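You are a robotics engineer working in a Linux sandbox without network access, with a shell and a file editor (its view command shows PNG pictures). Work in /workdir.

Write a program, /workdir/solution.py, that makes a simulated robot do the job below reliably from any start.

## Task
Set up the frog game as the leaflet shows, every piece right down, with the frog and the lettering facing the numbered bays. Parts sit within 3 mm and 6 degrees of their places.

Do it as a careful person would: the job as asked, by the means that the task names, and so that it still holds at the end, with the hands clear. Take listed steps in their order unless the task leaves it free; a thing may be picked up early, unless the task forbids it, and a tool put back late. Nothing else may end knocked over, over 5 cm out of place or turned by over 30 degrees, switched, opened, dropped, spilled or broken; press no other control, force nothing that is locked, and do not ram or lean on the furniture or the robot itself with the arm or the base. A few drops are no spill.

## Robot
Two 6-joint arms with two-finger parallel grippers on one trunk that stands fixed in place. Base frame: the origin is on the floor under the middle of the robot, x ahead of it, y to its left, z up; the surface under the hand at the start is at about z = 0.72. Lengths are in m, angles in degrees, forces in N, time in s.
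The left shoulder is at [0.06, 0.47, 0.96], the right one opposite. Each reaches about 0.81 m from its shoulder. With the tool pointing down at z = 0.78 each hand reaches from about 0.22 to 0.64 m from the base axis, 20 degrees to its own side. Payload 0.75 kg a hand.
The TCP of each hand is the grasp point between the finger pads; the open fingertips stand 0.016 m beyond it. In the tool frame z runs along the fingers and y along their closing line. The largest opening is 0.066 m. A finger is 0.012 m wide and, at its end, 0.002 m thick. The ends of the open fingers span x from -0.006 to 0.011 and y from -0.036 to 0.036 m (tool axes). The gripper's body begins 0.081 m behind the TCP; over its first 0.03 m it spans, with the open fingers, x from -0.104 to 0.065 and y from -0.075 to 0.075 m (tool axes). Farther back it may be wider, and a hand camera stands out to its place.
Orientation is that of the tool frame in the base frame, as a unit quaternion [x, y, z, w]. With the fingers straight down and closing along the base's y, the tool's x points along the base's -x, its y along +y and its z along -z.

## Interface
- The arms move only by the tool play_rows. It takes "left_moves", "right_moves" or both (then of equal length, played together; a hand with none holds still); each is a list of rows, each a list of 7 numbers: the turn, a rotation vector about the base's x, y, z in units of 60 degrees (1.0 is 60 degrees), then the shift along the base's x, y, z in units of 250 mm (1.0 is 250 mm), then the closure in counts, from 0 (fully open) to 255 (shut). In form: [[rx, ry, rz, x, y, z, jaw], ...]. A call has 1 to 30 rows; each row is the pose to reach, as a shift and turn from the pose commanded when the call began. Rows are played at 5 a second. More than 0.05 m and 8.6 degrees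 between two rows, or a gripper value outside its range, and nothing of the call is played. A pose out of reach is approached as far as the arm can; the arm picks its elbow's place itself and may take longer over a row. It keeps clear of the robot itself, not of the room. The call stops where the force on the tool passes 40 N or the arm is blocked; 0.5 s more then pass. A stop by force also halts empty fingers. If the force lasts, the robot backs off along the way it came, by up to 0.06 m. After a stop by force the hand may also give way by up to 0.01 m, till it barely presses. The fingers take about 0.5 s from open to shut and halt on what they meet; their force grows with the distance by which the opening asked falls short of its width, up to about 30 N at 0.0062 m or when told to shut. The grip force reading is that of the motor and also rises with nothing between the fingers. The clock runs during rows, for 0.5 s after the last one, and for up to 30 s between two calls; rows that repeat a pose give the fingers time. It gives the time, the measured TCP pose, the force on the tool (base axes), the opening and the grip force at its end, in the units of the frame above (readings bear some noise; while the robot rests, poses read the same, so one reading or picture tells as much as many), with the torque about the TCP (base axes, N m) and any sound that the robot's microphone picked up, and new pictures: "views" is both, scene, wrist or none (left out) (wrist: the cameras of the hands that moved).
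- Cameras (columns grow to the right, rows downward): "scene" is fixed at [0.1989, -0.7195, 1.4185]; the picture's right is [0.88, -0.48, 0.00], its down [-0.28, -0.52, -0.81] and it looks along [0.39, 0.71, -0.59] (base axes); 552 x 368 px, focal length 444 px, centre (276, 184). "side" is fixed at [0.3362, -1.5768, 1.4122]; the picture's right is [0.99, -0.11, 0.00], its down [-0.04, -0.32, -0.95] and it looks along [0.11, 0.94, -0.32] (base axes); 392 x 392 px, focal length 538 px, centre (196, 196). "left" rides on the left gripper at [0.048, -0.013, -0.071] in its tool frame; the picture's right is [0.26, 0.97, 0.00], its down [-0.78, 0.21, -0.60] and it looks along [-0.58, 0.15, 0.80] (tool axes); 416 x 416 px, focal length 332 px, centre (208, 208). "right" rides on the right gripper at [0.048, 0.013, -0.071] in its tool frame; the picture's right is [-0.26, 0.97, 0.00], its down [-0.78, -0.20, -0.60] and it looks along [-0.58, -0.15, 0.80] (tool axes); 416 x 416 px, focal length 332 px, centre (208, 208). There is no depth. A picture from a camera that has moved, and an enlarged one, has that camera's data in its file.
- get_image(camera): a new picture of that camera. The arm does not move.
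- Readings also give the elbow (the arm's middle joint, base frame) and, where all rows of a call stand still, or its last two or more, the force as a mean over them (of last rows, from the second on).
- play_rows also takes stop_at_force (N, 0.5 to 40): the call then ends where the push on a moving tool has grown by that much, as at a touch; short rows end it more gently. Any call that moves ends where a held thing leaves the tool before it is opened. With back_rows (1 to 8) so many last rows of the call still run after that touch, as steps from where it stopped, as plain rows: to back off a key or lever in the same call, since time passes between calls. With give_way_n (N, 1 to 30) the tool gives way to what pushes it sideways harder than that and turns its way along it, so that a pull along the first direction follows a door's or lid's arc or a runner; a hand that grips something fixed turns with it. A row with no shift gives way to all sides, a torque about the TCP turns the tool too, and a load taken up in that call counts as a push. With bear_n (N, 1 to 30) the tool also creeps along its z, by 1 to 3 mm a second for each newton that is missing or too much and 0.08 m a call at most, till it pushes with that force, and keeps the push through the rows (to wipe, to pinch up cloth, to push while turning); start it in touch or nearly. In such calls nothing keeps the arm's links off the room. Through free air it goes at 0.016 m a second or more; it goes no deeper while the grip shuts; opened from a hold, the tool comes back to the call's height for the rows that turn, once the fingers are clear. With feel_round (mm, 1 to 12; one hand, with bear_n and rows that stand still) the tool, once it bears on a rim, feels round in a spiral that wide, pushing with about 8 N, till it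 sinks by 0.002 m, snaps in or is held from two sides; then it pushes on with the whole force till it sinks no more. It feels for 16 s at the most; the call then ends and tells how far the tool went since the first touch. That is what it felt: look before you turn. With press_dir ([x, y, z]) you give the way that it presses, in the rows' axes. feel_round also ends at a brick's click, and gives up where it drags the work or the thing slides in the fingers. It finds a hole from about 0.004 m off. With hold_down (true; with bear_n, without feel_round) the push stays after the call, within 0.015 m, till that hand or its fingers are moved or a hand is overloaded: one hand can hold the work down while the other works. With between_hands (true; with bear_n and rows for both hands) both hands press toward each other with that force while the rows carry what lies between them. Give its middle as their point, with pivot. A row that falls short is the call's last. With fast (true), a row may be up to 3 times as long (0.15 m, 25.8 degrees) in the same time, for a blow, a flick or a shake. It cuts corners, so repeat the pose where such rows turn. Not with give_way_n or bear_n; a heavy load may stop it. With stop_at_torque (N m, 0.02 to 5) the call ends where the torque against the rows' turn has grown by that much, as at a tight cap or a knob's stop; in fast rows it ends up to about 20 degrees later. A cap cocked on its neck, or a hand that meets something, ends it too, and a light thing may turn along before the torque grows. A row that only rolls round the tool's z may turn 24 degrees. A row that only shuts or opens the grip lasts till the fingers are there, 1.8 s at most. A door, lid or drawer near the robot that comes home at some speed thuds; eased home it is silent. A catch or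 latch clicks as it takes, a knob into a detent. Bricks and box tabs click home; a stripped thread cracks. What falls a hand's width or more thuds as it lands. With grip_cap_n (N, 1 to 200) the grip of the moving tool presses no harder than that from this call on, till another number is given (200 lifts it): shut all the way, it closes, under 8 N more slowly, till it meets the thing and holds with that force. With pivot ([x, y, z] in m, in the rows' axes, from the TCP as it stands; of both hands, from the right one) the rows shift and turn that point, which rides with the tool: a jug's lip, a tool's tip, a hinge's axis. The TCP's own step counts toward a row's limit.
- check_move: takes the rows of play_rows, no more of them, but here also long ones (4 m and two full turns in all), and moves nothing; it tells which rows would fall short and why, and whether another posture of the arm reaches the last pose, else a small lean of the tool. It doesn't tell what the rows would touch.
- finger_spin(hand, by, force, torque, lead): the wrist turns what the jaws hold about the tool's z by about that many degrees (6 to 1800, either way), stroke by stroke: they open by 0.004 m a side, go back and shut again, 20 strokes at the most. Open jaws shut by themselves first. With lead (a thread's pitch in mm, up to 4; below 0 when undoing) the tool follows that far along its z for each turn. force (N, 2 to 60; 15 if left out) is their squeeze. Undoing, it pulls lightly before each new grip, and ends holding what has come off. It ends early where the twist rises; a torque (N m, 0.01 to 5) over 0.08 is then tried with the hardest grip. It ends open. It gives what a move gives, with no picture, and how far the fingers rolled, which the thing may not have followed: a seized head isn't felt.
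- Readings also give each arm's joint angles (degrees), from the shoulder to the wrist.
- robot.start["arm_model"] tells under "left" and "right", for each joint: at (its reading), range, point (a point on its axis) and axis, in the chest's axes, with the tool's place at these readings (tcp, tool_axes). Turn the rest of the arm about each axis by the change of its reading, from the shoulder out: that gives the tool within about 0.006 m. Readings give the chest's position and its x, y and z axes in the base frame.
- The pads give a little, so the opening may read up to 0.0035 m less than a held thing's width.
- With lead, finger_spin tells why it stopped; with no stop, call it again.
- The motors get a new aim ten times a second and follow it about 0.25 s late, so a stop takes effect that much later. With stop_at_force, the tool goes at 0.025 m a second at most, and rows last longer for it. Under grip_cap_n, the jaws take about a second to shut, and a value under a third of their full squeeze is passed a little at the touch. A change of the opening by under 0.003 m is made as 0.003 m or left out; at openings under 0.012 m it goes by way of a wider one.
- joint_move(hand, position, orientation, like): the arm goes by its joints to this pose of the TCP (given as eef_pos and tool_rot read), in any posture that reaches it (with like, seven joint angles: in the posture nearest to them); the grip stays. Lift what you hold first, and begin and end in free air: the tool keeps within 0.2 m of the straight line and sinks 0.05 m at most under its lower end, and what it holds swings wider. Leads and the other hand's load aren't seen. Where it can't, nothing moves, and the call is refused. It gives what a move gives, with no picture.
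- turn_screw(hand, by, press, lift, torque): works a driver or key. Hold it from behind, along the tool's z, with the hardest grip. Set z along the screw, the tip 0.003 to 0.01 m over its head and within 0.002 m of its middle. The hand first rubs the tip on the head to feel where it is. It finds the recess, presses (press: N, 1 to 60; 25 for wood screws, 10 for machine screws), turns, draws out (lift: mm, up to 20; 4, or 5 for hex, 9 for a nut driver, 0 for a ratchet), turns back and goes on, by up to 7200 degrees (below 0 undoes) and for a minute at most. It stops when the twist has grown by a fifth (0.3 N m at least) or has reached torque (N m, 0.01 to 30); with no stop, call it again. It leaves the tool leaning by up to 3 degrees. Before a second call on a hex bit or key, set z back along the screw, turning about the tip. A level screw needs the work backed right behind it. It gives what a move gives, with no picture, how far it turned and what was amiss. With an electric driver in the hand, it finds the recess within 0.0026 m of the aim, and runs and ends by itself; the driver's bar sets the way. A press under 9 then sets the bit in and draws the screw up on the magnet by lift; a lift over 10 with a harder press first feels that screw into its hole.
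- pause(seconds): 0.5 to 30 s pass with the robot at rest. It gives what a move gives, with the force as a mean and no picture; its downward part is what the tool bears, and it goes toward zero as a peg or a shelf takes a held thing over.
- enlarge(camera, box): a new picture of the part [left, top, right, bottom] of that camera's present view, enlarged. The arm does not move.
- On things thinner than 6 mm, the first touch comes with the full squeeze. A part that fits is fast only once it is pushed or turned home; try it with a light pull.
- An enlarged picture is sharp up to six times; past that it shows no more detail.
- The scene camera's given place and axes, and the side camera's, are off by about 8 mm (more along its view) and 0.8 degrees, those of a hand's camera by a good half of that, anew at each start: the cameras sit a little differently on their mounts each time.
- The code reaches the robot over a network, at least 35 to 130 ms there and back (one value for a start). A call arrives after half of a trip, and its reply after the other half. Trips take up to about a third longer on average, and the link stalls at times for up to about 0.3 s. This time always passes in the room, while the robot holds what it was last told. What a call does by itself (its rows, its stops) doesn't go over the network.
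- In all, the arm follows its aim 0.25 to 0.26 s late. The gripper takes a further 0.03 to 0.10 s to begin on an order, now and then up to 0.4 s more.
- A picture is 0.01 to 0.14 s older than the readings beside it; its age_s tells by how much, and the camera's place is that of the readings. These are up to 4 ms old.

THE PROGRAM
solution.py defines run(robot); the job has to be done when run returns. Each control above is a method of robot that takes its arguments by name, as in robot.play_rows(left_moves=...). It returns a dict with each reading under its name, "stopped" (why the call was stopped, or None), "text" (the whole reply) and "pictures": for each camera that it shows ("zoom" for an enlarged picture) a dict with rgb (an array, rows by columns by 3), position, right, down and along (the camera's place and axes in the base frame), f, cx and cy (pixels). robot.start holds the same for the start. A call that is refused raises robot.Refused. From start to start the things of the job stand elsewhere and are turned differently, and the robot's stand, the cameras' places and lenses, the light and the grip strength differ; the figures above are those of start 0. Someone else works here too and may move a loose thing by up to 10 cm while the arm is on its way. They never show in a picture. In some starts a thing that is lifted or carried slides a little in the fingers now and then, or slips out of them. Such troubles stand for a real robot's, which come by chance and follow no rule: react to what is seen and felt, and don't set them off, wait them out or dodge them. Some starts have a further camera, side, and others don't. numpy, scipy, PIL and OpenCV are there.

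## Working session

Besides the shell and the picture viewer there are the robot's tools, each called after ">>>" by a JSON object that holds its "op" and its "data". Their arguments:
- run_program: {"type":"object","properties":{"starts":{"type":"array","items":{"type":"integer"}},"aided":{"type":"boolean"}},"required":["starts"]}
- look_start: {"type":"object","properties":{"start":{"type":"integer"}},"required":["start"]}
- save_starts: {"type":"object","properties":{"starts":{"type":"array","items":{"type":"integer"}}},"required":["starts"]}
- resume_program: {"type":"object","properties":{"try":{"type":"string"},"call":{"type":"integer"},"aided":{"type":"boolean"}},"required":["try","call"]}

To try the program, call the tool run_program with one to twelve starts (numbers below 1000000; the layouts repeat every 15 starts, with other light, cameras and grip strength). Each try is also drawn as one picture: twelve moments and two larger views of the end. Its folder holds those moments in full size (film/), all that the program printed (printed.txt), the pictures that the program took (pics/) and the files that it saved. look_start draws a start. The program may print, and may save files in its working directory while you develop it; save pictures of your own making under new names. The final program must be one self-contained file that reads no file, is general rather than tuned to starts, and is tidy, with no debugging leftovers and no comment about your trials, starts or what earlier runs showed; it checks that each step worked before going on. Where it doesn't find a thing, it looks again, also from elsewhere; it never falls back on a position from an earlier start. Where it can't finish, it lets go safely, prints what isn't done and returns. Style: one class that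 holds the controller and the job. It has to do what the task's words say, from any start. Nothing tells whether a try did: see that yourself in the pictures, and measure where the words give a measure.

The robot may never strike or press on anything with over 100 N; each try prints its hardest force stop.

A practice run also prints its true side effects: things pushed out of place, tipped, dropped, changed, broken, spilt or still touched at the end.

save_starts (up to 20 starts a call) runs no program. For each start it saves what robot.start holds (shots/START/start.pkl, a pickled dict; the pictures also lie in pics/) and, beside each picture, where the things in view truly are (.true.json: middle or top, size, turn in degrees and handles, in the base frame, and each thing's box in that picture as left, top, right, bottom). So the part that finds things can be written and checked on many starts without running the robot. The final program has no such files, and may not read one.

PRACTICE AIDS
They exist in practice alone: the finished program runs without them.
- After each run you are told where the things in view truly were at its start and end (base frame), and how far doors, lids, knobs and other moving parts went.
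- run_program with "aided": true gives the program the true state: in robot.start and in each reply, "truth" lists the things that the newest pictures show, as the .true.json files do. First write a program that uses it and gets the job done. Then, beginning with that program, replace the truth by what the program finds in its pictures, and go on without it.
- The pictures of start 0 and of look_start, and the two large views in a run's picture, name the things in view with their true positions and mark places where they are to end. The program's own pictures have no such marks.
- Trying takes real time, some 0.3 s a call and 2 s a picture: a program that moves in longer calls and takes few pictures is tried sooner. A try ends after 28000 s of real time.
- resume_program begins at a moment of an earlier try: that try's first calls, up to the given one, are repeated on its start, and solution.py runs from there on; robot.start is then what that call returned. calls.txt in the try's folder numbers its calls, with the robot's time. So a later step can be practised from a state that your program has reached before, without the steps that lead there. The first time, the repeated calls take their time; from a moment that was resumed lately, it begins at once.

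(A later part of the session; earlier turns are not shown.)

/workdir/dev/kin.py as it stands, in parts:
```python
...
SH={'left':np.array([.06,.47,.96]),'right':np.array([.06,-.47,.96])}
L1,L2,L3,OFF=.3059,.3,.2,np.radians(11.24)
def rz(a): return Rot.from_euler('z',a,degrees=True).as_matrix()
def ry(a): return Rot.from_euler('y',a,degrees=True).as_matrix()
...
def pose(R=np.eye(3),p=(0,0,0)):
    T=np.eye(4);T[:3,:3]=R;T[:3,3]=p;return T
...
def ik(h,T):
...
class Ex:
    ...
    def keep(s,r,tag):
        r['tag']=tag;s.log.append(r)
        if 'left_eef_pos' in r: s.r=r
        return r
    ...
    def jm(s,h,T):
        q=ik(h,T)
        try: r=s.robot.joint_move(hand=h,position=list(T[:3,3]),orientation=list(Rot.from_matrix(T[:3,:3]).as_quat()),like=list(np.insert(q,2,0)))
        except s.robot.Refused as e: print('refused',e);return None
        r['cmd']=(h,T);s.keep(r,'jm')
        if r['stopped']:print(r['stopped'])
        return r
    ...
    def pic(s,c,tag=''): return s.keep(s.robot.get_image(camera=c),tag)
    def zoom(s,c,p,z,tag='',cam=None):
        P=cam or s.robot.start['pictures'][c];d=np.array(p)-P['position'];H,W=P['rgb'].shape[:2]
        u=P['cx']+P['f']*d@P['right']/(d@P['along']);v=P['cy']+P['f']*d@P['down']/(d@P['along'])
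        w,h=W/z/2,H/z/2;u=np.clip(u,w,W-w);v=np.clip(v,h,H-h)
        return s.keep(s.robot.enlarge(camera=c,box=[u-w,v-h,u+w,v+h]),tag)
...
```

View /workdir/tmp/a.png

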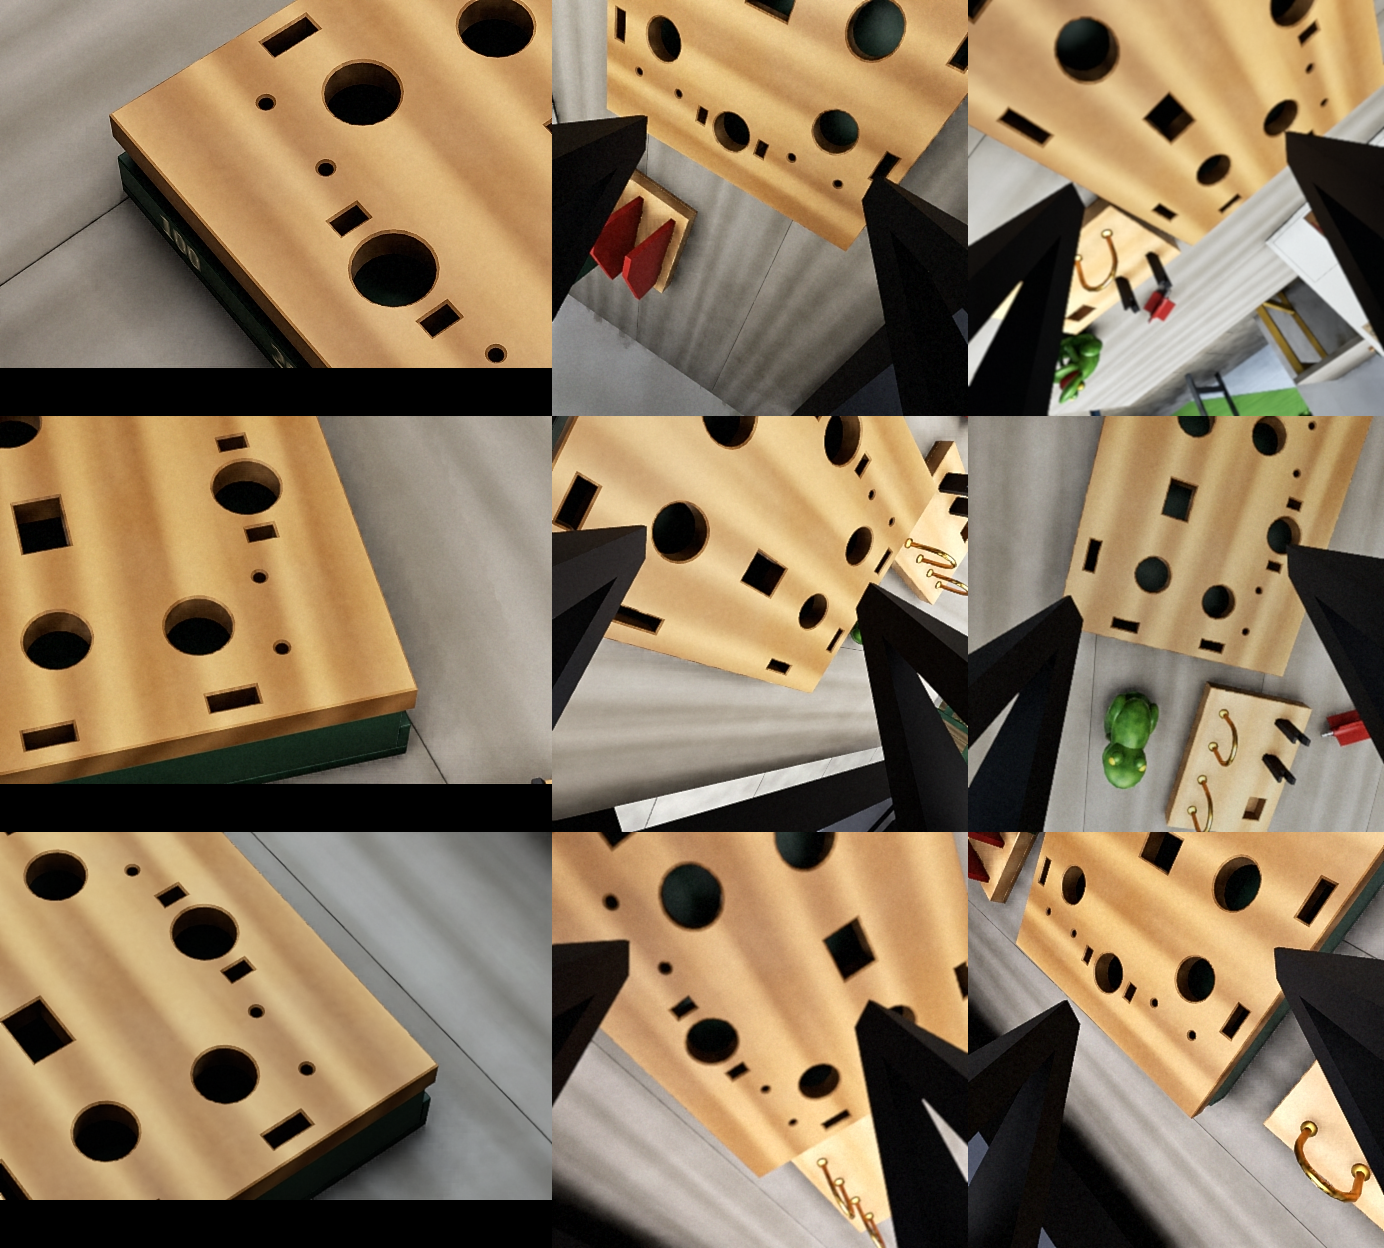

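```bash
cd /workdir; cat > dev/p1.py <<'E'
import sys;sys.path.insert(0,'dev')
from kin import *
import cv2
from scipy.optimize import least_squares
from scipy.ndimage import map_coordinates
# name: x,y,hx,hy (hy None= round)
G=dict(back=[70,106,15,5],s1=[125,62,5,12.5],s2=[125,-28,5,12.5],r1=[72,48,17],r2=[80,-22,17],r3=[0,-68,18],frog=[0,44,16.5,12.5],h1=[102,-60,3.5],h2=[58,-60,3.5],post=[31,-68,4.5,7.5])
CH=1.2
def samples(G):
    P=[];N=[];K=[]
    for k,g in G.items():
        for s in ([1,-1] if k not in('r3','frog') else [1]):
            c=np.array([s*g[0],g[1]])
            if len(g)==3:
                n=32 if k[0]=='r' else 10;a=np.arange(n)*2*np.pi/n;nn=np.c_[np.cos(a),np.sin(a)];P+=list(c+nn*g[2]);N+=list(nn);K+=[k]*n
            else:
                for ax in(0,1):
                    for sg in(1,-1):
                        for t in np.linspace(-.65,.65,5):
                            n=np.zeros(2);n[ax]=sg;p=c+n*g[2+ax];p[1-ax]+=t*g[3-ax];P.append(p);N.append(n);K.append(k)
    return np.c_[np.array(P),np.zeros(len(P))]/1000,np.c_[np.array(N),np.zeros(len(N))]
def edges(G,T,ch=CH):
    P,N=samples(G);v=T[:3,3]-P
    outer=(v*N).sum(1)>v[:,2]
    return np.where(outer[:,None],P+N*ch/1000,P-[0,0,ch/1000]),N
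def proj(pic,T,P):
    c=(P-T[:3,3])@T[:3,:3];return c[:,:2]/c[:,2:]*pic['f']+[pic['cx']-.5,pic['cy']-.5]
def camT(p): 
    return pose(Rot.from_matrix(np.c_[p['right'],p['down'],p['along']]).as_matrix(),p['position'])
def ex(x): return pose(Rot.from_rotvec(x[:3]).as_matrix(),x[3:6])
def lg(T): return np.r_[Rot.from_matrix(T[:3,:3]).as_rotvec(),T[:3,3]]
def normals(pic,T,P,N):
    u=proj(pic,T,P);t=proj(pic,T,P+np.cross([0,0,1],N)*1e-4)-u;n=np.c_[t[:,1],-t[:,0]];n/=np.linalg.norm(n,axis=1)[:,None]
    n*=np.sign((n*(proj(pic,T,P+N*1e-4)-u)).sum(1))[:,None];return u,n
def track(pic,T,rng=60):
    g=pic['rgb'][...,:2].astype('f4').mean(2);H,W=g.shape
    b=cv2.GaussianBlur(g,(0,0),3);gx=cv2.Sobel(b,-1,1,0)/8;gy=cv2.Sobel(b,-1,0,1)/8
    best=(-1,)
    for roll in(-6,-3,0,3,6) if rng<100 else [0]:
        T1=T@pose(rz(roll));P,N=edges(G,T1);u,n=normals(pic,T1,P,N)
        d=np.mgrid[-rng:rng+1:3,-rng:rng+1:3].reshape(2,-1).T
        q=(u[None]+d[:,None]).astype('f4')
        s=np.clip(cv2.remap(gx,q,None,0)*n[:,0]+cv2.remap(gy,q,None,0)*n[:,1],-12,12).sum(1);i=s.argmax()
        if s[i]>best[0]:best=(s[i],T1@ex([d[i,1]/pic['f'],-d[i,0]/pic['f'],0,0,0,0]))
    T=best[1];b=cv2.GaussianBlur(g,(0,0),.7)
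    for R in(10,7,5,3,2,2):
        P,N=edges(G,T);u,n=normals(pic,T,P,N);s=np.arange(-R-1,R+1.01,.5)
        q=u[:,None]+n[:,None]*s[None,:,None]
        pr=map_coordinates(b,[q[...,1],q[...,0]],order=3 if R<3 else 1,mode='nearest');d=pr[:,2:]-pr[:,:-2]
        i=d[:,1:-1].argmax(1)+1;k=np.arange(len(i));a,m,c=d[k,i-1],d[k,i],d[k,i+1]
        ok=(m>12)&(m>=a)&(m>=c)&(u[:,0]>4)&(u[:,0]<W-4)&(u[:,1]>4)&(u[:,1]<H-4)
        z=u+n*(s[i+1]+.25*(a-c)/np.minimum(a-2*m+c,-1e-6))[:,None]
        r=least_squares(lambda x:((proj(pic,T@ex(x),P)-z)*n).sum(1)[ok],np.zeros(6),loss='cauchy',f_scale=R/5,x_scale=1e-3);T=T@ex(r.x)
    ok[ok]=abs(r.fun)<1.5
    return dict(T=T,z=z,n=n,ok=ok,rms=np.median(abs(r.fun)),pic={k:v for k,v in pic.items() if k!='rgb'})
if __name__=='__main__':
  for s in(4,1,11):
    L=pickle.load(open(f'runs/005_start{s}/log.pkl','rb'));out=[]
    c=[t for t in L[0]['truth'] if 'case' in t['name']][0];C=pose(rz(c['yaw']),c['centre'][:2]+[.782])
    for r in L:
        if 'left_eef_pos' in r: last=r
        if r['tag'] in('view','shift','tile','case'):
            h,p=list(r['pictures'].items())[0]
            o=track(p,np.linalg.inv(C)@camT(p),60 if h!='zoom' else 120);o.update(h=h,tag=r['tag'],C=C,r={k:v for k,v in last.items() if k not in('pictures','truth','text')});out.append(o)
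    print(s,[(int(o['ok'].sum()),round(float(o['rms']),2)) for o in out[:20]])
    pickle.dump(out,open(f'tmp/tr{s}.pkl','wb'))
E
time python3 dev/p1.py
cat > dev/p2.py <<'E'
from p1 import *
np.set_printoptions(suppress=True,linewidth=170,precision=2)
for s in(4,1,11):
    O=pickle.load(open(f'tmp/tr{s}.pkl','rb'))
    for hh in('zoom','left','right'):
        V=[o for o in O if o['h']==hh and o['tag']!='shift' and o['ok'].sum()>80 and o['rms']<.7]
        keys=[(k,i) for k in G for i in range(len(G[k])) if not(k in('r3','frog') and i==0) and (k,i) not in(('s1',0),('s1',1))]
        def mk(x):
            g={k:list(map(float,v)) for k,v in G.items()}
            for (k,i),d in zip(keys,x):g[k][i]+=d
            return g
        n=len(keys)+1;A=np.zeros((n,n));b=np.zeros(n)
        for o in V:
            def res(x): return ((proj(o['pic'],o['T']@ex(x[n:]*1e-3),edges(mk(x),o['T'],CH+x[n-1])[0])-o['z'])*o['n']).sum(1)[o['ok']]
            r=res(np.zeros(n+6));J=np.array([(res(e*.01)-r)/.01 for e in np.eye(n+6)]).T
            Q=np.linalg.qr(J[:,n:])[0];Jg=J[:,:n]-Q@(Q.T@J[:,:n]);A+=Jg.T@Jg;b-=Jg.T@r
        x=np.linalg.solve(A+1e-3*np.eye(n),b);print(s,hh,len(V),' '.join(k+str(np.round(v,1)) for k,v in mk(x).items()),round(CH+x[-1],2))
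E
python3 dev/p2.py
```

```text
4 [(375, 0.27), (171, 0.23), (176, 0.24), (139, 0.23), (168, 0.26), (314, 0.35), (314, 0.31), (270, 0.36), (243, 0.29), (282, 0.39), (280, 0.33), (233, 0.34), (280, 0.35), (214, 0.29), (249, 0.32), (223, 0.39), (355, 0.37), (303, 0.36), (271, 0.44), (275, 0.3)]
1 [(379, 0.25), (208, 0.28), (206, 0.31), (206, 0.28), (237, 0.37), (257, 0.37), (230, 0.33), (240, 0.41), (272, 0.37), (280, 0.39), (282, 0.27), (295, 0.39), (286, 0.35), (198, 0.38), (239, 0.35), (283, 0.29), (209, 0.3), (189, 0.35), (325, 0.32), (226, 0.28)]
11 [(380, 0.21), (221, 0.32), (210, 0.39), (221, 0.32), (227, 0.4), (338, 0.44), (246, 0.39), (216, 0.42), (229, 0.65), (256, 0.43), (236, 0.52), (251, 0.58), (282, 0.35), (300, 0.48), (254, 0.48), (250, 0.31), (227, 0.38), (325, 0.34), (257, 0.56), (213, 0.38)]
4 zoom 5 back[ 70.  106.5  14.4   4.9] s1[125.   62.    4.9  12.4] s2[125.1 -28.2   4.9  12.5] r1[72.  48.4 17.1] r2[ 80.  -21.7  17. ] r3[  0. -67.  18.] frog[ 0.  44.  16.4 13.1] h1[102.1 -59.1   3.5] h2[ 58.  -58.9   3.4] post[ 31.1 -66.9   4.5   7.4] 1.2
4 left 30 back[ 70.  106.3  14.4   4.7] s1[125.   62.    4.8  12.5] s2[125.1 -28.    4.8  12.6] r1[72.  48.3 17. ] r2[ 80.  -21.6  17.1] r3[  0.  -66.8  18.1] frog[ 0.  43.3 16.5 12.3] h1[102.1 -58.8   3.5] h2[ 58.1 -58.7   3.5] post[ 31.1 -66.7   4.5   7.5] 5.07
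4 right 30 back[ 70.2 106.4  14.5   4.6] s1[125.   62.    4.8  12.4] s2[125.1 -28.1   4.6  12.2] r1[72.  48.3 16.9] r2[ 80.1 -21.6  16.8] r3[  0.  -66.8  17.8] frog[ 0.  43.4 16.4 12.4] h1[102.1 -58.9   3.1] h2[ 58.1 -58.8   3.1] post[ 31.1 -66.8   4.3   7. ] 3.34
1 zoom 5 back[ 70.  106.1  14.3   4.8] s1[125.   62.    4.8  12.4] s2[125.  -28.1   4.8  12.4] r1[72.  48.2 17. ] r2[ 80.  -21.7  17. ] r3[  0.  -66.9  18. ] frog[ 0.  44.3 16.3 12.1] h1[102.1 -58.9   3.4] h2[ 58.1 -58.8   3.3] post[ 31.  -66.7   4.3   7.5] 1.2
1 left 30 back[ 70.  106.3  14.4   4.8] s1[125.   62.    4.9  12.6] s2[124.9 -28.    4.8  12.4] r1[72.  48.2 17. ] r2[ 80.  -21.6  17. ] r3[  0.  -66.7  17.9] frog[ 0.  43.4 16.4 12.3] h1[101.9 -58.8   3.3] h2[ 58.  -58.8   3.3] post[ 31.  -66.6   4.4   7.3] 3.02
1 right 30 back[ 70.1 106.4  14.4   4.8] s1[125.   62.    4.8  12.5] s2[124.9 -28.1   4.7  12.4] r1[72.  48.3 17. ] r2[ 80.  -21.6  17. ] r3[  0.  -66.8  18. ] frog[ 0.  43.4 16.4 12.4] h1[102.  -58.8   3.3] h2[ 58.  -58.8   3.3] post[ 31.  -66.7   4.3   7.4] 3.32
11 zoom 5 back[ 70.  106.3  14.3   4.7] s1[125.   62.    4.7  12.3] s2[125.  -27.8   4.8  12.3] r1[72.  48.4 16.9] r2[ 80.  -21.4  16.9] r3[  0.  -66.3  17.9] frog[ 0.  43.5 16.3 12.3] h1[101.9 -58.5   3.4] h2[ 57.9 -58.4   3.4] post[ 31.  -66.2   4.3   7.3] 1.2
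11 left 30 back[ 70.  106.3  14.3   4.5] s1[125.   62.    4.6  12.3] s2[125.  -28.    4.6  12.5] r1[72.1 48.3 16.8] r2[ 80.1 -21.6  16.9] r3[  0.  -66.7  17.9] frog[ 0.  43.4 16.2 12.2] h1[102.1 -58.9   3.4] h2[ 58.1 -58.9   3.4] post[ 31.1 -66.8   4.3   7.4] 4.78
11 right 30 back[ 70.1 106.3  14.5   4.7] s1[125.   62.    4.9  12.4] s2[125.  -28.    4.9  12.5] r1[72.  48.3 17. ] r2[ 80.  -21.6  17. ] r3[  0.  -66.8  18. ] frog[ 0.  43.5 16.4 12.4] h1[102.  -58.9   3.5] h2[ 58.  -59.    3.5] post[ 31.  -66.8   4.4   7.5] 2.56
real	0m30.295s
user	0m31.943s
sys	0m1.060s
```

```bash
cd /workdir; sed -i 's/^G=dict.*/G=dict(back=[70,108,14.4,4.9],s1=[125,63.7,4.9,12.4],s2=[125,-26.3,4.9,12.4],r1=[72,50,17],r2=[80,-20,17],r3=[0,-65,18],frog=[0,45,16.4,12.4],h1=[102,-57,3.4],h2=[58,-57,3.4],post=[31,-65,4.4,7.4])/' dev/p1.py; python3 dev/p1.py | cut -c1-200; cat > dev/p3.py <<'E'
from p1 import *
np.set_printoptions(suppress=True,linewidth=170,precision=2)
U=np.r_[[57.3]*3,[1000]*3]
def chain(h,q):
    s=1 if h=='right' else -1
    A=rz(s*q[0]);e=SH[h]+A@ry(q[1]+np.degrees(OFF))[:,2]*L1
    B=A@ry(q[1]+q[2]);w=e+B[:,2]*L2;D=B@rz(s*q[3]);R=D@ry(q[4])@rz(s*q[5])
    return [s*A[:,2],A[:,1],A[:,1],s*B[:,2],D[:,1],s*R[:,2]],[SH[h],SH[h],e,w,w,w],pose(R,w+R[:,2]*L3)
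if __name__=='__main__':
  for s in(4,1,11):
    O=pickle.load(open(f'tmp/tr{s}.pkl','rb'))
    for h in('left','right'):
        V=[o for o in O if o['h']==h and o['tag']=='view']
        for o in V:
            o['q']=np.delete(o['r'][h+'_joint angles'],2);o['cam']=camT(o['pic']);o['ch']=chain(h,o['q'])
        def res(x,m):
            out=[]
            for o in V:
                ax,pt,T=o['ch'];tw=np.zeros(6);c=o['cam']
                ms=[((SH[h]+pt[2])/2,.8,2),((pt[2]+pt[3])/2,.7,3),(pt[3]+T[:3,2]*.09,.7,5)]
                for j in range(6):
                    tq=sum(np.cross(p-pt[j],[0,0,-9.8*mm])@ax[j] for p,mm,k in ms if j<k)
                    d=(x[12+j]+(x[18+j]*tq if m>0 else 0)+(x[24+j]*np.tanh(tq*20) if m>1 else 0))/57.3
                    tw+=d*np.r_[ax[j],np.cross(ax[j],c[:3,3]-pt[j])]
                P=pose(Rot.from_rotvec(tw[:3]).as_matrix()@c[:3,:3],c[:3,3]+tw[3:])@ex(x[:6]/U)
                M=o['C']@ex(x[6:12]/U)@o['T']
                X=np.linalg.inv(c)@T;P=P@X;M=M@X
                out.append(np.r_[Rot.from_matrix(M[:3,:3]@P[:3,:3].T).as_rotvec(),M[:3,3]-P[:3,3]]*U)
            return np.array(out)
        print(s,h,'raw',res(np.zeros(30),0).mean(0),res(np.zeros(30),0).std(0))
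        for m in(0,1,2):
            r=least_squares(lambda x:np.r_[(res(x,m)*[3,3,3,1,1,1]).ravel(),x/np.r_[1,1,1,5,5,5,.01,.01,.5,2,2,.3,[5]*18]],np.zeros(30))
            print('   ',m,res(r.x,m).std(0),'he',r.x[:6],'case',r.x[8:11],'off',r.x[12:18],r.x[19:23] if m else '',r.x[25:29] if m>1 else '')
E
python3 dev/p3.py
```

```text
4 [(374, 0.13), (178, 0.11), (191, 0.11), (145, 0.12), (179, 0.12), (316, 0.17), (312, 0.2), (285, 0.18), (242, 0.16), (289, 0.19), (277, 0.16), (243, 0.16), (273, 0.18), (213, 0.16), (248, 0.18), (23
1 [(380, 0.16), (221, 0.15), (210, 0.16), (213, 0.18), (241, 0.17), (262, 0.21), (230, 0.22), (244, 0.22), (278, 0.26), (291, 0.22), (287, 0.15), (298, 0.23), (297, 0.26), (198, 0.23), (241, 0.15), (2
11 [(380, 0.12), (240, 0.18), (226, 0.21), (228, 0.2), (233, 0.21), (349, 0.39), (246, 0.35), (224, 0.27), (235, 0.36), (259, 0.32), (247, 0.41), (254, 0.44), (285, 0.21), (300, 0.39), (266, 0.34), (2
4 left raw [ 1.36  0.5   0.26  3.39 -2.4  -1.91] [0.34 0.56 0.49 1.93 1.64 1.62]
    0 [0.16 0.12 0.08 0.32 0.4  0.48] he [-0.07 -0.41 -0.18  0.65 -1.48  2.95] case [ 0.39  5.68 -5.41] off [ 0.23  0.08 -0.4  -0.75  1.78  1.17]  
    1 [0.12 0.09 0.11 0.37 0.39 0.44] he [-0.01 -0.45 -0.16  0.65 -1.82  3.33] case [ 0.38  5.75 -5.42] off [ 0.23  0.16 -1.07 -0.75  1.84  1.2 ] [-0.02  0.21  0.47  0.61] 
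    2 [0.12 0.09 0.11 0.37 0.4  0.43] he [-0.01 -0.45 -0.16  0.65 -1.81  3.33] case [ 0.39  5.75 -5.41] off [ 0.23  0.08 -0.59 -0.75  1.83  1.21] [-0.02  0.24  0.54  0.91] [ 0.08 -0.59 -0.02 -0.04]
4 right raw [-0.13  0.6   0.36  0.72 -9.64  1.89] [0.72 0.43 0.27 3.59 3.07 2.19]
    0 [0.15 0.17 0.07 0.57 0.39 0.56] he [ 0.21  0.19  0.02 -1.39 -2.96 -5.26] case [ 0.02 -1.9  -3.46] off [-0.69 -0.13  0.36  0.91  0.17 -1.33]  
    1 [0.15 0.18 0.08 0.55 0.37 0.55] he [ 0.21  0.17  0.03 -1.39 -3.01 -5.17] case [ 0.02 -1.85 -3.35] off [-0.7  -0.12  0.33  0.91  0.2  -1.35] [-0.01  0.02  0.16 -0.32] 
    2 [0.15 0.18 0.08 0.54 0.37 0.55] he [ 0.21  0.17  0.03 -1.39 -3.01 -5.16] case [ 0.02 -1.85 -3.35] off [-0.7  -0.06  0.17  0.91  0.19 -1.35] [-0.01  0.02  0.08 -0.41] [-0.06  0.17  0.02  0.02]
1 left raw [-2.43  3.71  2.65 -1.7   6.93  2.6 ] [0.46 0.32 0.85 1.85 2.8  4.32]
    0 [0.08 0.09 0.06 0.34 0.3  0.31] he [-0.28 -0.03 -0.13  0.86  1.19 -0.72] case [ 0.23 -2.81 -2.56] off [-1.36 -0.22 -0.03  4.18  0.72  0.86]  
    1 [0.08 0.09 0.06 0.35 0.3  0.32] he [-0.28 -0.02 -0.14  0.85  1.14 -0.66] case [ 0.23 -2.75 -2.49] off [-1.36 -0.24 -0.24  4.18  0.72  0.85] [-0.    0.08  0.11 -0.03] 
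    2 [0.08 0.09 0.06 0.35 0.28 0.32] he [-0.27 -0.03 -0.13  0.86  1.14 -0.65] case [ 0.22 -2.74 -2.46] off [-1.36 -0.13 -0.08  4.19  0.7   0.87] [ 0.    0.05  0.04 -0.22] [-0.13 -0.08  0.02  0.05]
1 right raw [ 4.79  2.64 -1.91 -6.71 -1.26  7.78] [0.84 1.35 0.97 5.44 3.28 6.32]
    0 [0.1  0.11 0.11 0.5  0.55 0.84] he [ 0.08 -0.14  0.3  -0.76 -1.94 -4.18] case [ 0.27  7.06 -5.32] off [-1.31 -0.44  0.01  5.5  -1.22 -0.82]  
    1 [0.1  0.1  0.11 0.51 0.56 0.82] he [ 0.08 -0.14  0.28 -0.77 -1.93 -4.21] case [ 0.26  6.82 -5.21] off [-1.32 -0.51 -0.94  5.51 -1.23 -0.8 ] [ 0.    0.34  0.16 -0.68] 
    2 [0.09 0.1  0.11 0.5  0.58 0.82] he [ 0.08 -0.14  0.27 -0.78 -1.93 -4.22] case [ 0.26  6.82 -5.22] off [-1.32 -0.25 -0.51  5.51 -1.23 -0.79] [-0.    0.36  0.4  -0.9 ] [-0.25 -0.51 -0.06  0.03]
11 left raw [ 2.2  -4.2  -4.94  1.51 -7.71 -4.93] [0.61 0.68 0.82 3.38 4.19 2.86]
    0 [0.18 0.19 0.09 0.61 0.72 1.01] he [ 0.29 -0.35  0.35  3.57  1.38  4.66] case [-0.03 -0.71 -0.46] off [ 1.2   0.17  0.26 -3.3  -1.98 -3.18]  
    1 [0.16 0.17 0.1  0.65 0.69 1.  ] he [ 0.24 -0.31  0.28  3.52  1.62  4.49] case [-0.02 -0.65 -0.53] off [ 1.22 -0.01  0.99 -3.32 -1.93 -3.24] [ 0.03 -0.23 -0.38 -0.71] 
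    2 [0.16 0.17 0.1  0.65 0.69 1.  ] he [ 0.24 -0.31  0.29  3.53  1.62  4.49] case [-0.02 -0.65 -0.53] off [ 1.22 -0.    0.49 -3.32 -1.93 -3.23] [ 0.03 -0.22 -0.36 -0.67] [-0.    0.49 -0.01 -0.01]
11 right raw [ -1.44   3.4   -1.15   7.65 -13.32   4.98] [0.97 0.84 1.53 3.03 3.65 2.95]
    0 [0.26 0.27 0.13 0.75 0.69 1.78] he [-0.51  0.53 -0.53  0.43  0.77 -7.9 ] case [-1.18  4.03 -5.33] off [-1.54  0.49 -0.86  1.62  4.14  1.15]  
    1 [0.25 0.27 0.12 0.63 0.64 1.65] he [-0.53  0.49 -0.53  0.44  0.88 -7.82] case [-1.18  4.1  -5.31] off [-1.55 -0.27  2.51  1.63  4.16  1.13] [ 0.11 -1.07 -0.29 -0.03] 
    2 [0.25 0.27 0.13 0.61 0.65 1.64] he [-0.54  0.49 -0.52  0.44  0.87 -7.79] case [-1.18  4.11 -5.31] off [-1.55 -0.15  1.3   1.62  4.18  1.12] [ 0.11 -1.1  -0.73  0.09] [-0.15  1.3   0.11 -0.03]
```

```bash
cd /workdir; cat > dev/p4.py <<'E'
from p1 import *
np.set_printoptions(suppress=True,linewidth=170,precision=2)
for s in(4,1,11):
    O=pickle.load(open(f'tmp/tr{s}.pkl','rb'))
    for hh in('left','right'):
        V=[o for o in O if o['h']==hh and o['tag']!='shift' and o['ok'].sum()>80 and o['rms']<.7]
        n=7;A=np.zeros((n,n));b=np.zeros(n);S=0;M=0
        for o in V:
            def res(x):
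                P,N=edges(G,o['T'],CH+x[6])
                u=(proj(o['pic'],o['T']@ex(x[n:]*1e-3),P)-207.5)/332
                u=u*(1+x[1]*.01*(u*u).sum(1))[:,None]*[332+x[0],332+x[0]+x[5]]+207.5+x[2:4]
                return (((u-o['z'])*o['n']).sum(1)+x[4])[o['ok']]
            r=res(np.zeros(n+6));J=np.array([(res(e*.001)-r)/.001 for e in np.eye(n+6)]).T
            Q=np.linalg.qr(J[:,n:])[0];Jg=J[:,:n]-Q@(Q.T@J[:,:n]);A+=Jg.T@Jg;b-=Jg.T@r;S+=r@r;M+=len(r)
        x=np.linalg.solve(A+1e-3*np.eye(n),b);print(s,hh,len(V),'f,k1%,cx,cy,bias,asp,ch',x,np.sqrt(np.diag(np.linalg.inv(A)))*.3,np.sqrt(S/M).round(2),np.sqrt((S-x@b)/M).round(2))
# rectify
L=pickle.load(open(f'runs/005_start1/log.pkl','rb'));O=pickle.load(open(f'tmp/tr1.pkl','rb'))
Z=[r['pictures']['zoom'] for r in L if r['tag'] in('case','tile')]
for p,o in zip(Z,O):
    for name,a,d in(('x+',[140,0],[1,0]),('x-',[-140,0],[-1,0]),('y+',[0,120],[0,1]),('y-',[0,-120],[0,-1])):
        t=np.arange(-8,8.1,.5);w=np.linspace(-100,100,100)
        P=np.array(a)+t[:,None,None]*np.array(d)+w[None,:,None]*np.array(d[::-1]);u=proj(p,o['T'],np.c_[P.reshape(-1,2),np.zeros(P.size//2)]/1000).reshape(len(t),-1,2)
        ok=((u>0)&(u<[551,367])).all((0,2))
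        if ok.sum()<20 or p is not Z[0]:continue
        g=p['rgb'].astype('f4');print(name,[int(v) for v in map_coordinates(g[...,0]-g[...,2],[u[:,ok,1],u[:,ok,0]],order=1).mean(1)])
E
python3 dev/p4.py
```

```text
4 left 30 f,k1%,cx,cy,bias,asp,ch [-3.34  0.01 -0.21 -2.02  0.07  0.33  6.54] [0.36 0.05 0.08 0.34 0.   0.11 0.69] 0.4 0.39
4 right 30 f,k1%,cx,cy,bias,asp,ch [-1.04 -0.1  -0.15 -0.04 -0.27 -0.19  1.43] [0.18 0.05 0.08 0.2  0.   0.06 0.12] 0.5 0.42
1 left 30 f,k1%,cx,cy,bias,asp,ch [-1.33 -0.15  0.04 -0.52 -0.04 -0.01  1.6 ] [0.2  0.05 0.08 0.2  0.   0.06 0.12] 0.35 0.34
1 right 30 f,k1%,cx,cy,bias,asp,ch [-0.81  0.06 -0.25 -0.94 -0.05  0.16  1.93] [0.21 0.06 0.08 0.21 0.   0.07 0.2 ] 0.39 0.38
11 left 30 f,k1%,cx,cy,bias,asp,ch [-3.04 -0.24 -0.29 -1.24 -0.19  0.21  3.07] [0.23 0.05 0.09 0.22 0.   0.06 0.18] 0.49 0.44
11 right 30 f,k1%,cx,cy,bias,asp,ch [-1.54 -0.28 -0.14 -0.45  0.03  0.04  1.64] [0.24 0.06 0.09 0.28 0.   0.09 0.12] 0.34 0.33
x+ [107, 108, 108, 108, 108, 107, 106, 104, 101, 97, 92, 85, 77, 69, 60, 51, 44, 37, 31, 27, 24, 22, 21, 20, 20, 19, 19, 19, 20, 20, 20, 20, 20]
x- [103, 104, 104, 104, 104, 104, 104, 104, 104, 104, 105, 105, 105, 105, 104, 103, 100, 96, 91, 86, 82, 79, 77, 75, 75, 74, 74, 75, 75, 75, 75, 74, 73]
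y+ [87, 92, 96, 99, 102, 104, 105, 106, 106, 106, 106, 107, 107, 107, 107, 107, 107, 107, 107, 106, 105, 103, 98, 91, 80, 66, 52, 39, 28, 20, 14, 12, 11]
y- [107, 104, 99, 91, 81, 69, 57, 45, 36, 28, 24, 21, 20, 19, 19, 19, 20, 20, 20, 20, 20, 21, 21, 21, 21, 22, 22, 22, 22, 22, 23, 23, 23]
```

```bash
cd /workdir; sed -i 's/^G=dict.*/G=dict(back=[70,103,14.4,4.9],s1=[125,58.7,4.9,12.4],s2=[125,-31.3,4.9,12.4],r1=[72,45,17],r2=[80,-25,17],r3=[0,-70,18],frog=[0,40,16.4,12.4],h1=[102,-62,3.4],h2=[58,-62,3.4],post=[31,-70,4.4,7.4])/' dev/p1.py; python3 dev/p1.py >/dev/null; python3 dev/p3.py | grep '^    0'
cat > dev/p5.py <<'E'
from p3 import *
for s in(4,1):
    O=pickle.load(open(f'tmp/tr{s}.pkl','rb'))
    for h in('left','right')[s==1:][:1]:
        V=[o for o in O if o['h']==h][-22:]
        c=camT(V[0]['pic']);X=np.linalg.inv(c)@chain(h,np.delete(V[0]['r'][h+'_joint angles'],2))[2]
        for a,b in zip(V,V[1:]):
            m=((b['C']@b['T']@X)[:3,3]-(a['C']@a['T']@X)[:3,3])*1000;rd=(np.array(b['r'][h+'_eef_pos'])-a['r'][h+'_eef_pos'])*1000
            print(b['r']['shift'][1]*1000,rd.round(1),(m-rd).round(1))
E
python3 dev/p5.py
```

```text
    0 [0.16 0.12 0.08 0.3  0.4  0.47] he [-0.07 -0.42 -0.18  0.66 -1.47  2.91] case [ 0.69  3.76 -2.48] off [-0.08  0.03 -0.31 -0.75  1.75  1.16]  
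    0 [0.15 0.17 0.07 0.55 0.39 0.56] he [ 0.21  0.18  0.04 -1.38 -2.97 -5.19] case [ 0.2  -0.19  0.33] off [-0.5  -0.09  0.3   0.91  0.19 -1.33]  
    0 [0.08 0.09 0.06 0.35 0.28 0.31] he [-0.29 -0.02 -0.16  0.84  1.15 -0.67] case [ 0.48 -0.76  0.26] off [-1.62 -0.19 -0.08  4.19  0.72  0.83]  
    0 [0.1  0.11 0.11 0.5  0.52 0.84] he [ 0.08 -0.17  0.34 -0.73 -1.97 -4.13] case [-0.07  5.22 -3.45] off [-1.66 -0.42 -0.04  5.49 -1.22 -0.87]  
    0 [0.18 0.19 0.09 0.61 0.71 1.01] he [ 0.3  -0.35  0.35  3.58  1.43  4.68] case [-0.3   1.35  2.18] off [ 1.5   0.13  0.31 -3.3  -1.99 -3.16]  
    0 [0.26 0.27 0.13 0.75 0.69 1.79] he [-0.51  0.52 -0.52  0.45  0.78 -7.96] case [-0.87  2.09 -3.21] off [-1.23  0.46 -0.81  1.61  4.13  1.15]  
[3. 0. 0.] [0.  0.2 0.5] [ 0.3 -0.6  0.3]
[3. 0. 0.] [2.7 0.  2.7] [-0.3 -0.9 -0.2]
[3. 0. 0.] [ 3.5 -0.2  4.6] [-0.2  0.2 -0.2]
[-3.  0.  0.] [-0.4 -0.3  0. ] [0.  0.3 0.1]
[-3.  0.  0.] [-2.6  0.2 -2.4] [0.4 0.4 0.1]
[-3.  0.  0.] [-2.6  0.  -1.9] [-0.5  0.4 -0.1]
[-3.  0.  0.] [-3.4 -0.7 -1.7] [ 0.1 -0.4  0.1]
[0. 3. 0.] [-1.1  2.8 -1.2] [ 0.4 -0.3 -0.1]
[0. 3. 0.] [-0.3  2.3  0.3] [0.  0.5 0. ]
[0. 3. 0.] [0.1 3.3 0.3] [ 0.4 -0.1  0.1]
[ 0. -3.  0.] [ 0.3 -0.9  2.7] [-0.7 -0.1 -0.2]
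[ 0. -3.  0.] [ 0.6 -2.2  5.8] [0.3 0.4 0.2]
[ 0. -3.  0.] [-0.4 -2.7  1.4] [ 0.1 -0.6  0.1]
[ 0. -3.  0.] [ 0.4 -2.7  0.2] [-0.2  0.1 -0.3]
[0. 0. 3.] [-0.8 -0.3  1.8] [ 0.4 -0.7  0.3]
[0. 0. 3.] [ 0.4 -0.4  3.5] [-1.1  0.7 -0.2]
[0. 0. 3.] [ 0.1 -0.1  3.2] [-0.1  0.  -0. ]
[ 0.  0. -3.] [ 0.2 -0.4 -0.1] [0.4 0.1 0. ]
[ 0.  0. -3.] [-0.1 -0.8 -2.9] [ 0.1 -0.1 -0.2]
[ 0.  0. -3.] [ 0.4 -0.2 -3.2] [-0.2 -0.2  0.2]
[ 0.  0. -3.] [-0.1  0.8 -3.5] [0.3 0.7 0.2]
[3. 0. 0.] [ 1.  -0.8 -3.2] [ 0.4 -0.3 -0. ]
[3. 0. 0.] [3.5 0.7 0.6] [ 0.4 -0.2 -0.2]
[3. 0. 0.] [ 2.8 -0.2 -0.5] [-1.1  0.1  0.2]
[-3.  0.  0.] [ 0.1 -0.1 -0.1] [-0.1  0.2  0.2]
[-3.  0.  0.] [-2.2 -0.8 -3.5] [ 1.  -0.3 -0.3]
[-3.  0.  0.] [-2.1 -1.  -4.5] [-0.4  0.2 -0.3]
[-3.  0.  0.] [-3.1 -0.2 -1.1] [1.  0.7 0.5]
[0. 3. 0.] [-1.7  3.5  0.1] [-1.1 -0.9 -0.4]
[0. 3. 0.] [-1.1  1.9  0.4] [ 1.1  0.4 -0.1]
[0. 3. 0.] [-1.5  3.   0.4] [-0.8  0.3  0.5]
[ 0. -3.  0.] [0.1 0.1 0.3] [-0.1 -0.1 -0. ]
[ 0. -3.  0.] [ 1.6 -2.   0.3] [ 0.  -0.7 -0.5]
[ 0. -3.  0.] [ 1.5 -3.3 -0.2] [-0.3  0.1 -0.1]
[ 0. -3.  0.] [ 0.3 -3.1 -1.2] [0.6 0.7 0.7]
[0. 0. 3.] [-1.3  0.1  1.5] [ 0.4 -0.5 -0.3]
[0. 0. 3.] [-1.1 -0.6  0.9] [0.7 0.1 0.2]
[0. 0. 3.] [-1.1 -0.4  2.2] [-0.6  0.1 -0.1]
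[ 0.  0. -3.] [0.1 0.  0.5] [-0.4 -0.2 -0.3]
[ 0.  0. -3.] [ 1.1 -0.1  0.3] [-0.1  0.   0.2]
[ 0.  0. -3.] [ 1.2  0.3 -0.1] [ 0.2 -0.2 -0.3]
[ 0.  0. -3.] [ 0.   0.  -1.2] [-0.1  0.1  0.5]
```

```bash
cd /workdir; cat > dev/p6.py <<'E'
from p3 import *
import matplotlib; matplotlib.use('Agg'); import matplotlib.pyplot as plt
fig,ax=plt.subplots(4,6,figsize=(17,9))
L=pickle.load(open('runs/004_start0/log.pkl','rb'))[6:67]
C=np.array([ik('right',pose(Rot.from_quat(r['cmd'][2]).as_matrix(),r['cmd'][1])) for r in L]);Q=np.array([np.delete(r['right_joint angles'],2) for r in L])
for j in range(6): ax[0,j].plot(C[:,j],'.-');ax[0,j].plot(Q[:,j],'.-')
for row,s in enumerate((4,1,11)):
    L=pickle.load(open(f'runs/005_start{s}/log.pkl','rb'))
    for h in SH:
        R=[r for r in L if r['tag']=='jm' and r['cmd'][0]==h]
        C=np.array([ik(h,r['cmd'][1]) for r in R]);Q=np.array([np.delete(r[h+'_joint angles'],2) for r in R])
        for j in range(6): ax[row+1,j].plot(np.diff(C[:,j]),(C-Q)[1:,j],'.')
plt.tight_layout();plt.savefig('tmp/a.png',dpi=80)
E
python3 dev/p6.py
```

```text
Traceback (most recent call last):
  File "/workdir/dev/p6.py", line 2, in <module>
    import matplotlib; matplotlib.use('Agg'); import matplotlib.pyplot as plt
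    ^^^^^^^^^^^^^^^^^
ModuleNotFoundError: No module named 'matplotlib'
```

View /workdir/tmp/a.png

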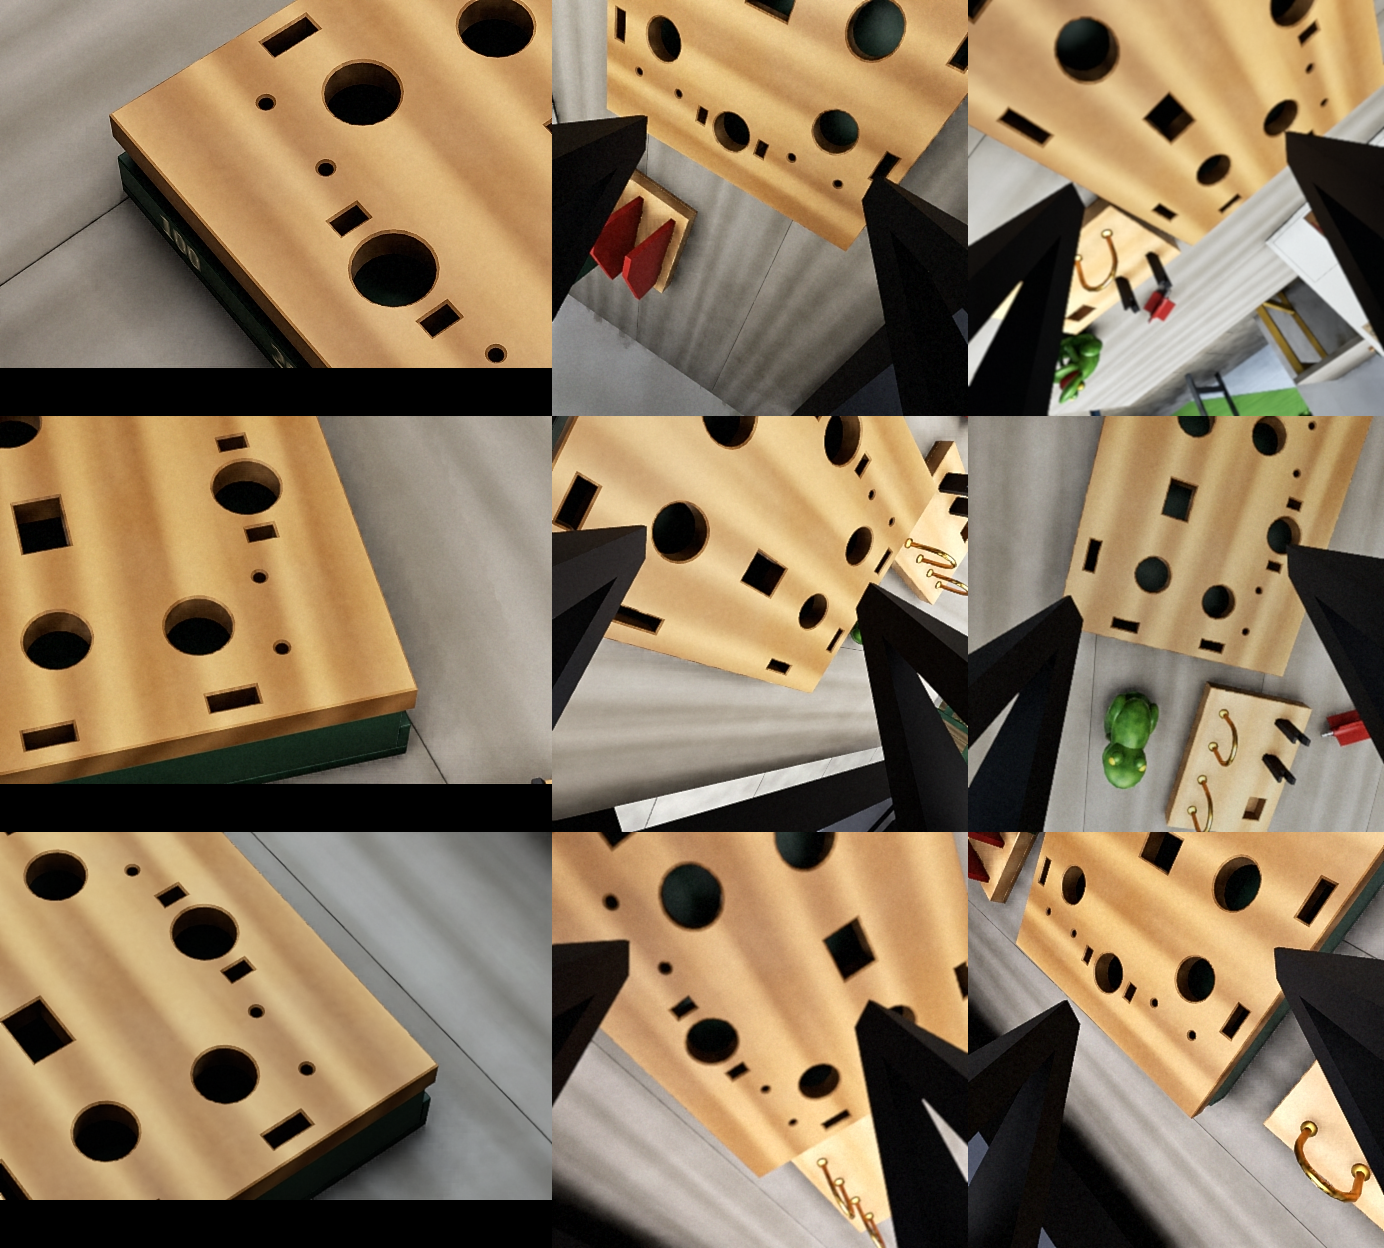

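```bash
cd /workdir; rm -f tmp/a.png tmp/b.png; cat > dev/p6.py <<'E'
from p3 import *
L=pickle.load(open('runs/004_start0/log.pkl','rb'))[6:67]
C=np.array([ik('right',pose(Rot.from_quat(r['cmd'][2]).as_matrix(),r['cmd'][1])) for r in L]);Q=np.array([np.delete(r['right_joint angles'],2) for r in L])
for j in range(6):
    print('dcmd',j,' '.join('%d'%round(v*100) for v in np.diff(C[:,j])[::2]));print(' lag',' '.join('%d'%round(v*100) for v in (C-Q)[1:,j][::2]))
for row,s in enumerate((4,1,11)):
    L=pickle.load(open(f'runs/005_start{s}/log.pkl','rb'))
    for h in SH:
        R=[r for r in L if r['tag']=='jm' and r['cmd'][0]==h]
        C=np.array([ik(h,r['cmd'][1]) for r in R]);Q=np.array([np.delete(r[h+'_joint angles'],2) for r in R])
        D=np.diff(C,axis=0);E=(C-Q)[1:]
        print(s,h,' | '.join('%.2f(%.2f) %.2f(%.2f)'%(E[D[:,j]>2,j].mean(),E[D[:,j]>2,j].std(),E[D[:,j]<-2,j].mean(),E[D[:,j]<-2,j].std()) for j in range(6)))
E
python3 dev/p6.py
```

```text
dcmd 0 -16 -16 -15 15 16 16 16 16 -16 -16 19 19 19 -19 -19 -19 -19 -19 20 19 0 0 0 0 0 0 0 0 0 0
 lag 21 10 9 29 50 51 43 45 15 13 36 54 42 32 14 6 18 9 39 48 37 37 37 37 37 37 37 37 37 37
dcmd 1 16 16 16 -16 -16 -16 -16 -16 16 16 13 13 13 -13 -13 -13 -13 -13 13 13 -22 -21 -21 21 21 22 22 22 -22 -22
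 lag 98 99 91 91 59 28 -4 -25 -15 26 55 81 108 98 71 35 9 -7 -7 19 20 -23 -35 5 47 90 114 108 88 44
dcmd 2 -26 -27 -27 27 27 27 26 26 -26 -26 -22 -22 -22 23 22 22 22 22 -21 -22 -5 -6 -6 6 6 6 5 5 -5 -5
 lag -81 -115 -108 -88 -45 -41 -39 -36 -66 -109 -127 -121 -126 -106 -61 -27 -53 -50 -70 -113 -110 -102 -104 -104 -92 -70 -60 -50 -60 -70
dcmd 3 19 20 20 -20 -20 -19 -19 -18 18 19 14 14 14 -14 -14 -14 -14 -14 14 14 46 45 44 -44 -45 -46 -47 -48 48 47
 lag -63 -54 -75 -85 -94 -83 -91 -88 -78 -51 -48 -69 -61 -71 -89 -68 -57 -56 -66 -47 -66 -65 -55 -55 -95 -116 -99 -104 -64 -49
dcmd 4 -3 -3 -3 3 3 3 3 4 -4 -3 16 16 16 -16 -16 -16 -16 -16 16 16 15 15 16 -16 -16 -15 -15 -14 14 15
 lag 51 45 49 49 55 61 67 75 65 67 80 92 83 63 32 40 48 47 57 88 79 90 91 61 30 29 39 41 41 69
dcmd 5 -34 -34 -35 35 34 34 34 34 -34 -34 -1 -1 -1 1 1 1 0 0 0 0 -52 -51 -50 49 50 51 52 53 -53 -53
 lag 113 104 115 145 154 143 151 139 119 91 107 135 114 114 125 107 78 78 118 108 106 114 104 104 124 166 159 165 115 89
4 left 0.10(0.09) -0.07(0.10) | -0.37(0.06) -1.75(0.28) | -0.17(0.21) -0.87(0.14) | 0.22(0.16) -0.19(0.20) | 0.25(0.13) -0.09(0.18) | 0.24(0.14) -0.16(0.17)
4 right 0.08(0.07) -0.10(0.11) | -0.43(0.15) -1.92(0.28) | 0.02(0.19) -0.89(0.27) | 0.44(0.21) -0.29(0.20) | 0.19(0.20) -0.13(0.16) | 0.24(0.18) -0.09(0.16)
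1 left 0.11(0.11) -0.13(0.10) | -0.43(0.23) -2.00(0.30) | 0.09(0.23) -0.89(0.44) | 0.35(0.21) -0.27(0.25) | 0.15(0.32) -0.30(0.31) | 0.47(0.25) -0.24(0.20)
1 right 0.14(0.08) -0.15(0.16) | -0.37(0.20) -1.88(0.33) | -0.05(0.15) -0.87(0.36) | 0.38(0.15) -0.20(0.19) | 0.25(0.27) -0.19(0.16) | 0.28(0.14) -0.21(0.21)
11 left 0.06(0.12) -0.12(0.12) | -0.43(0.10) -1.83(0.32) | 0.03(0.17) -1.01(0.17) | 0.21(0.17) -0.20(0.24) | 0.25(0.13) -0.22(0.21) | 0.25(0.19) -0.18(0.30)
11 right 0.10(0.12) -0.14(0.09) | -0.41(0.13) -2.04(0.24) | 0.04(0.13) -0.87(0.29) | 0.39(0.28) -0.20(0.21) | 0.12(0.22) -0.21(0.16) | 0.28(0.28) -0.28(0.17)
```

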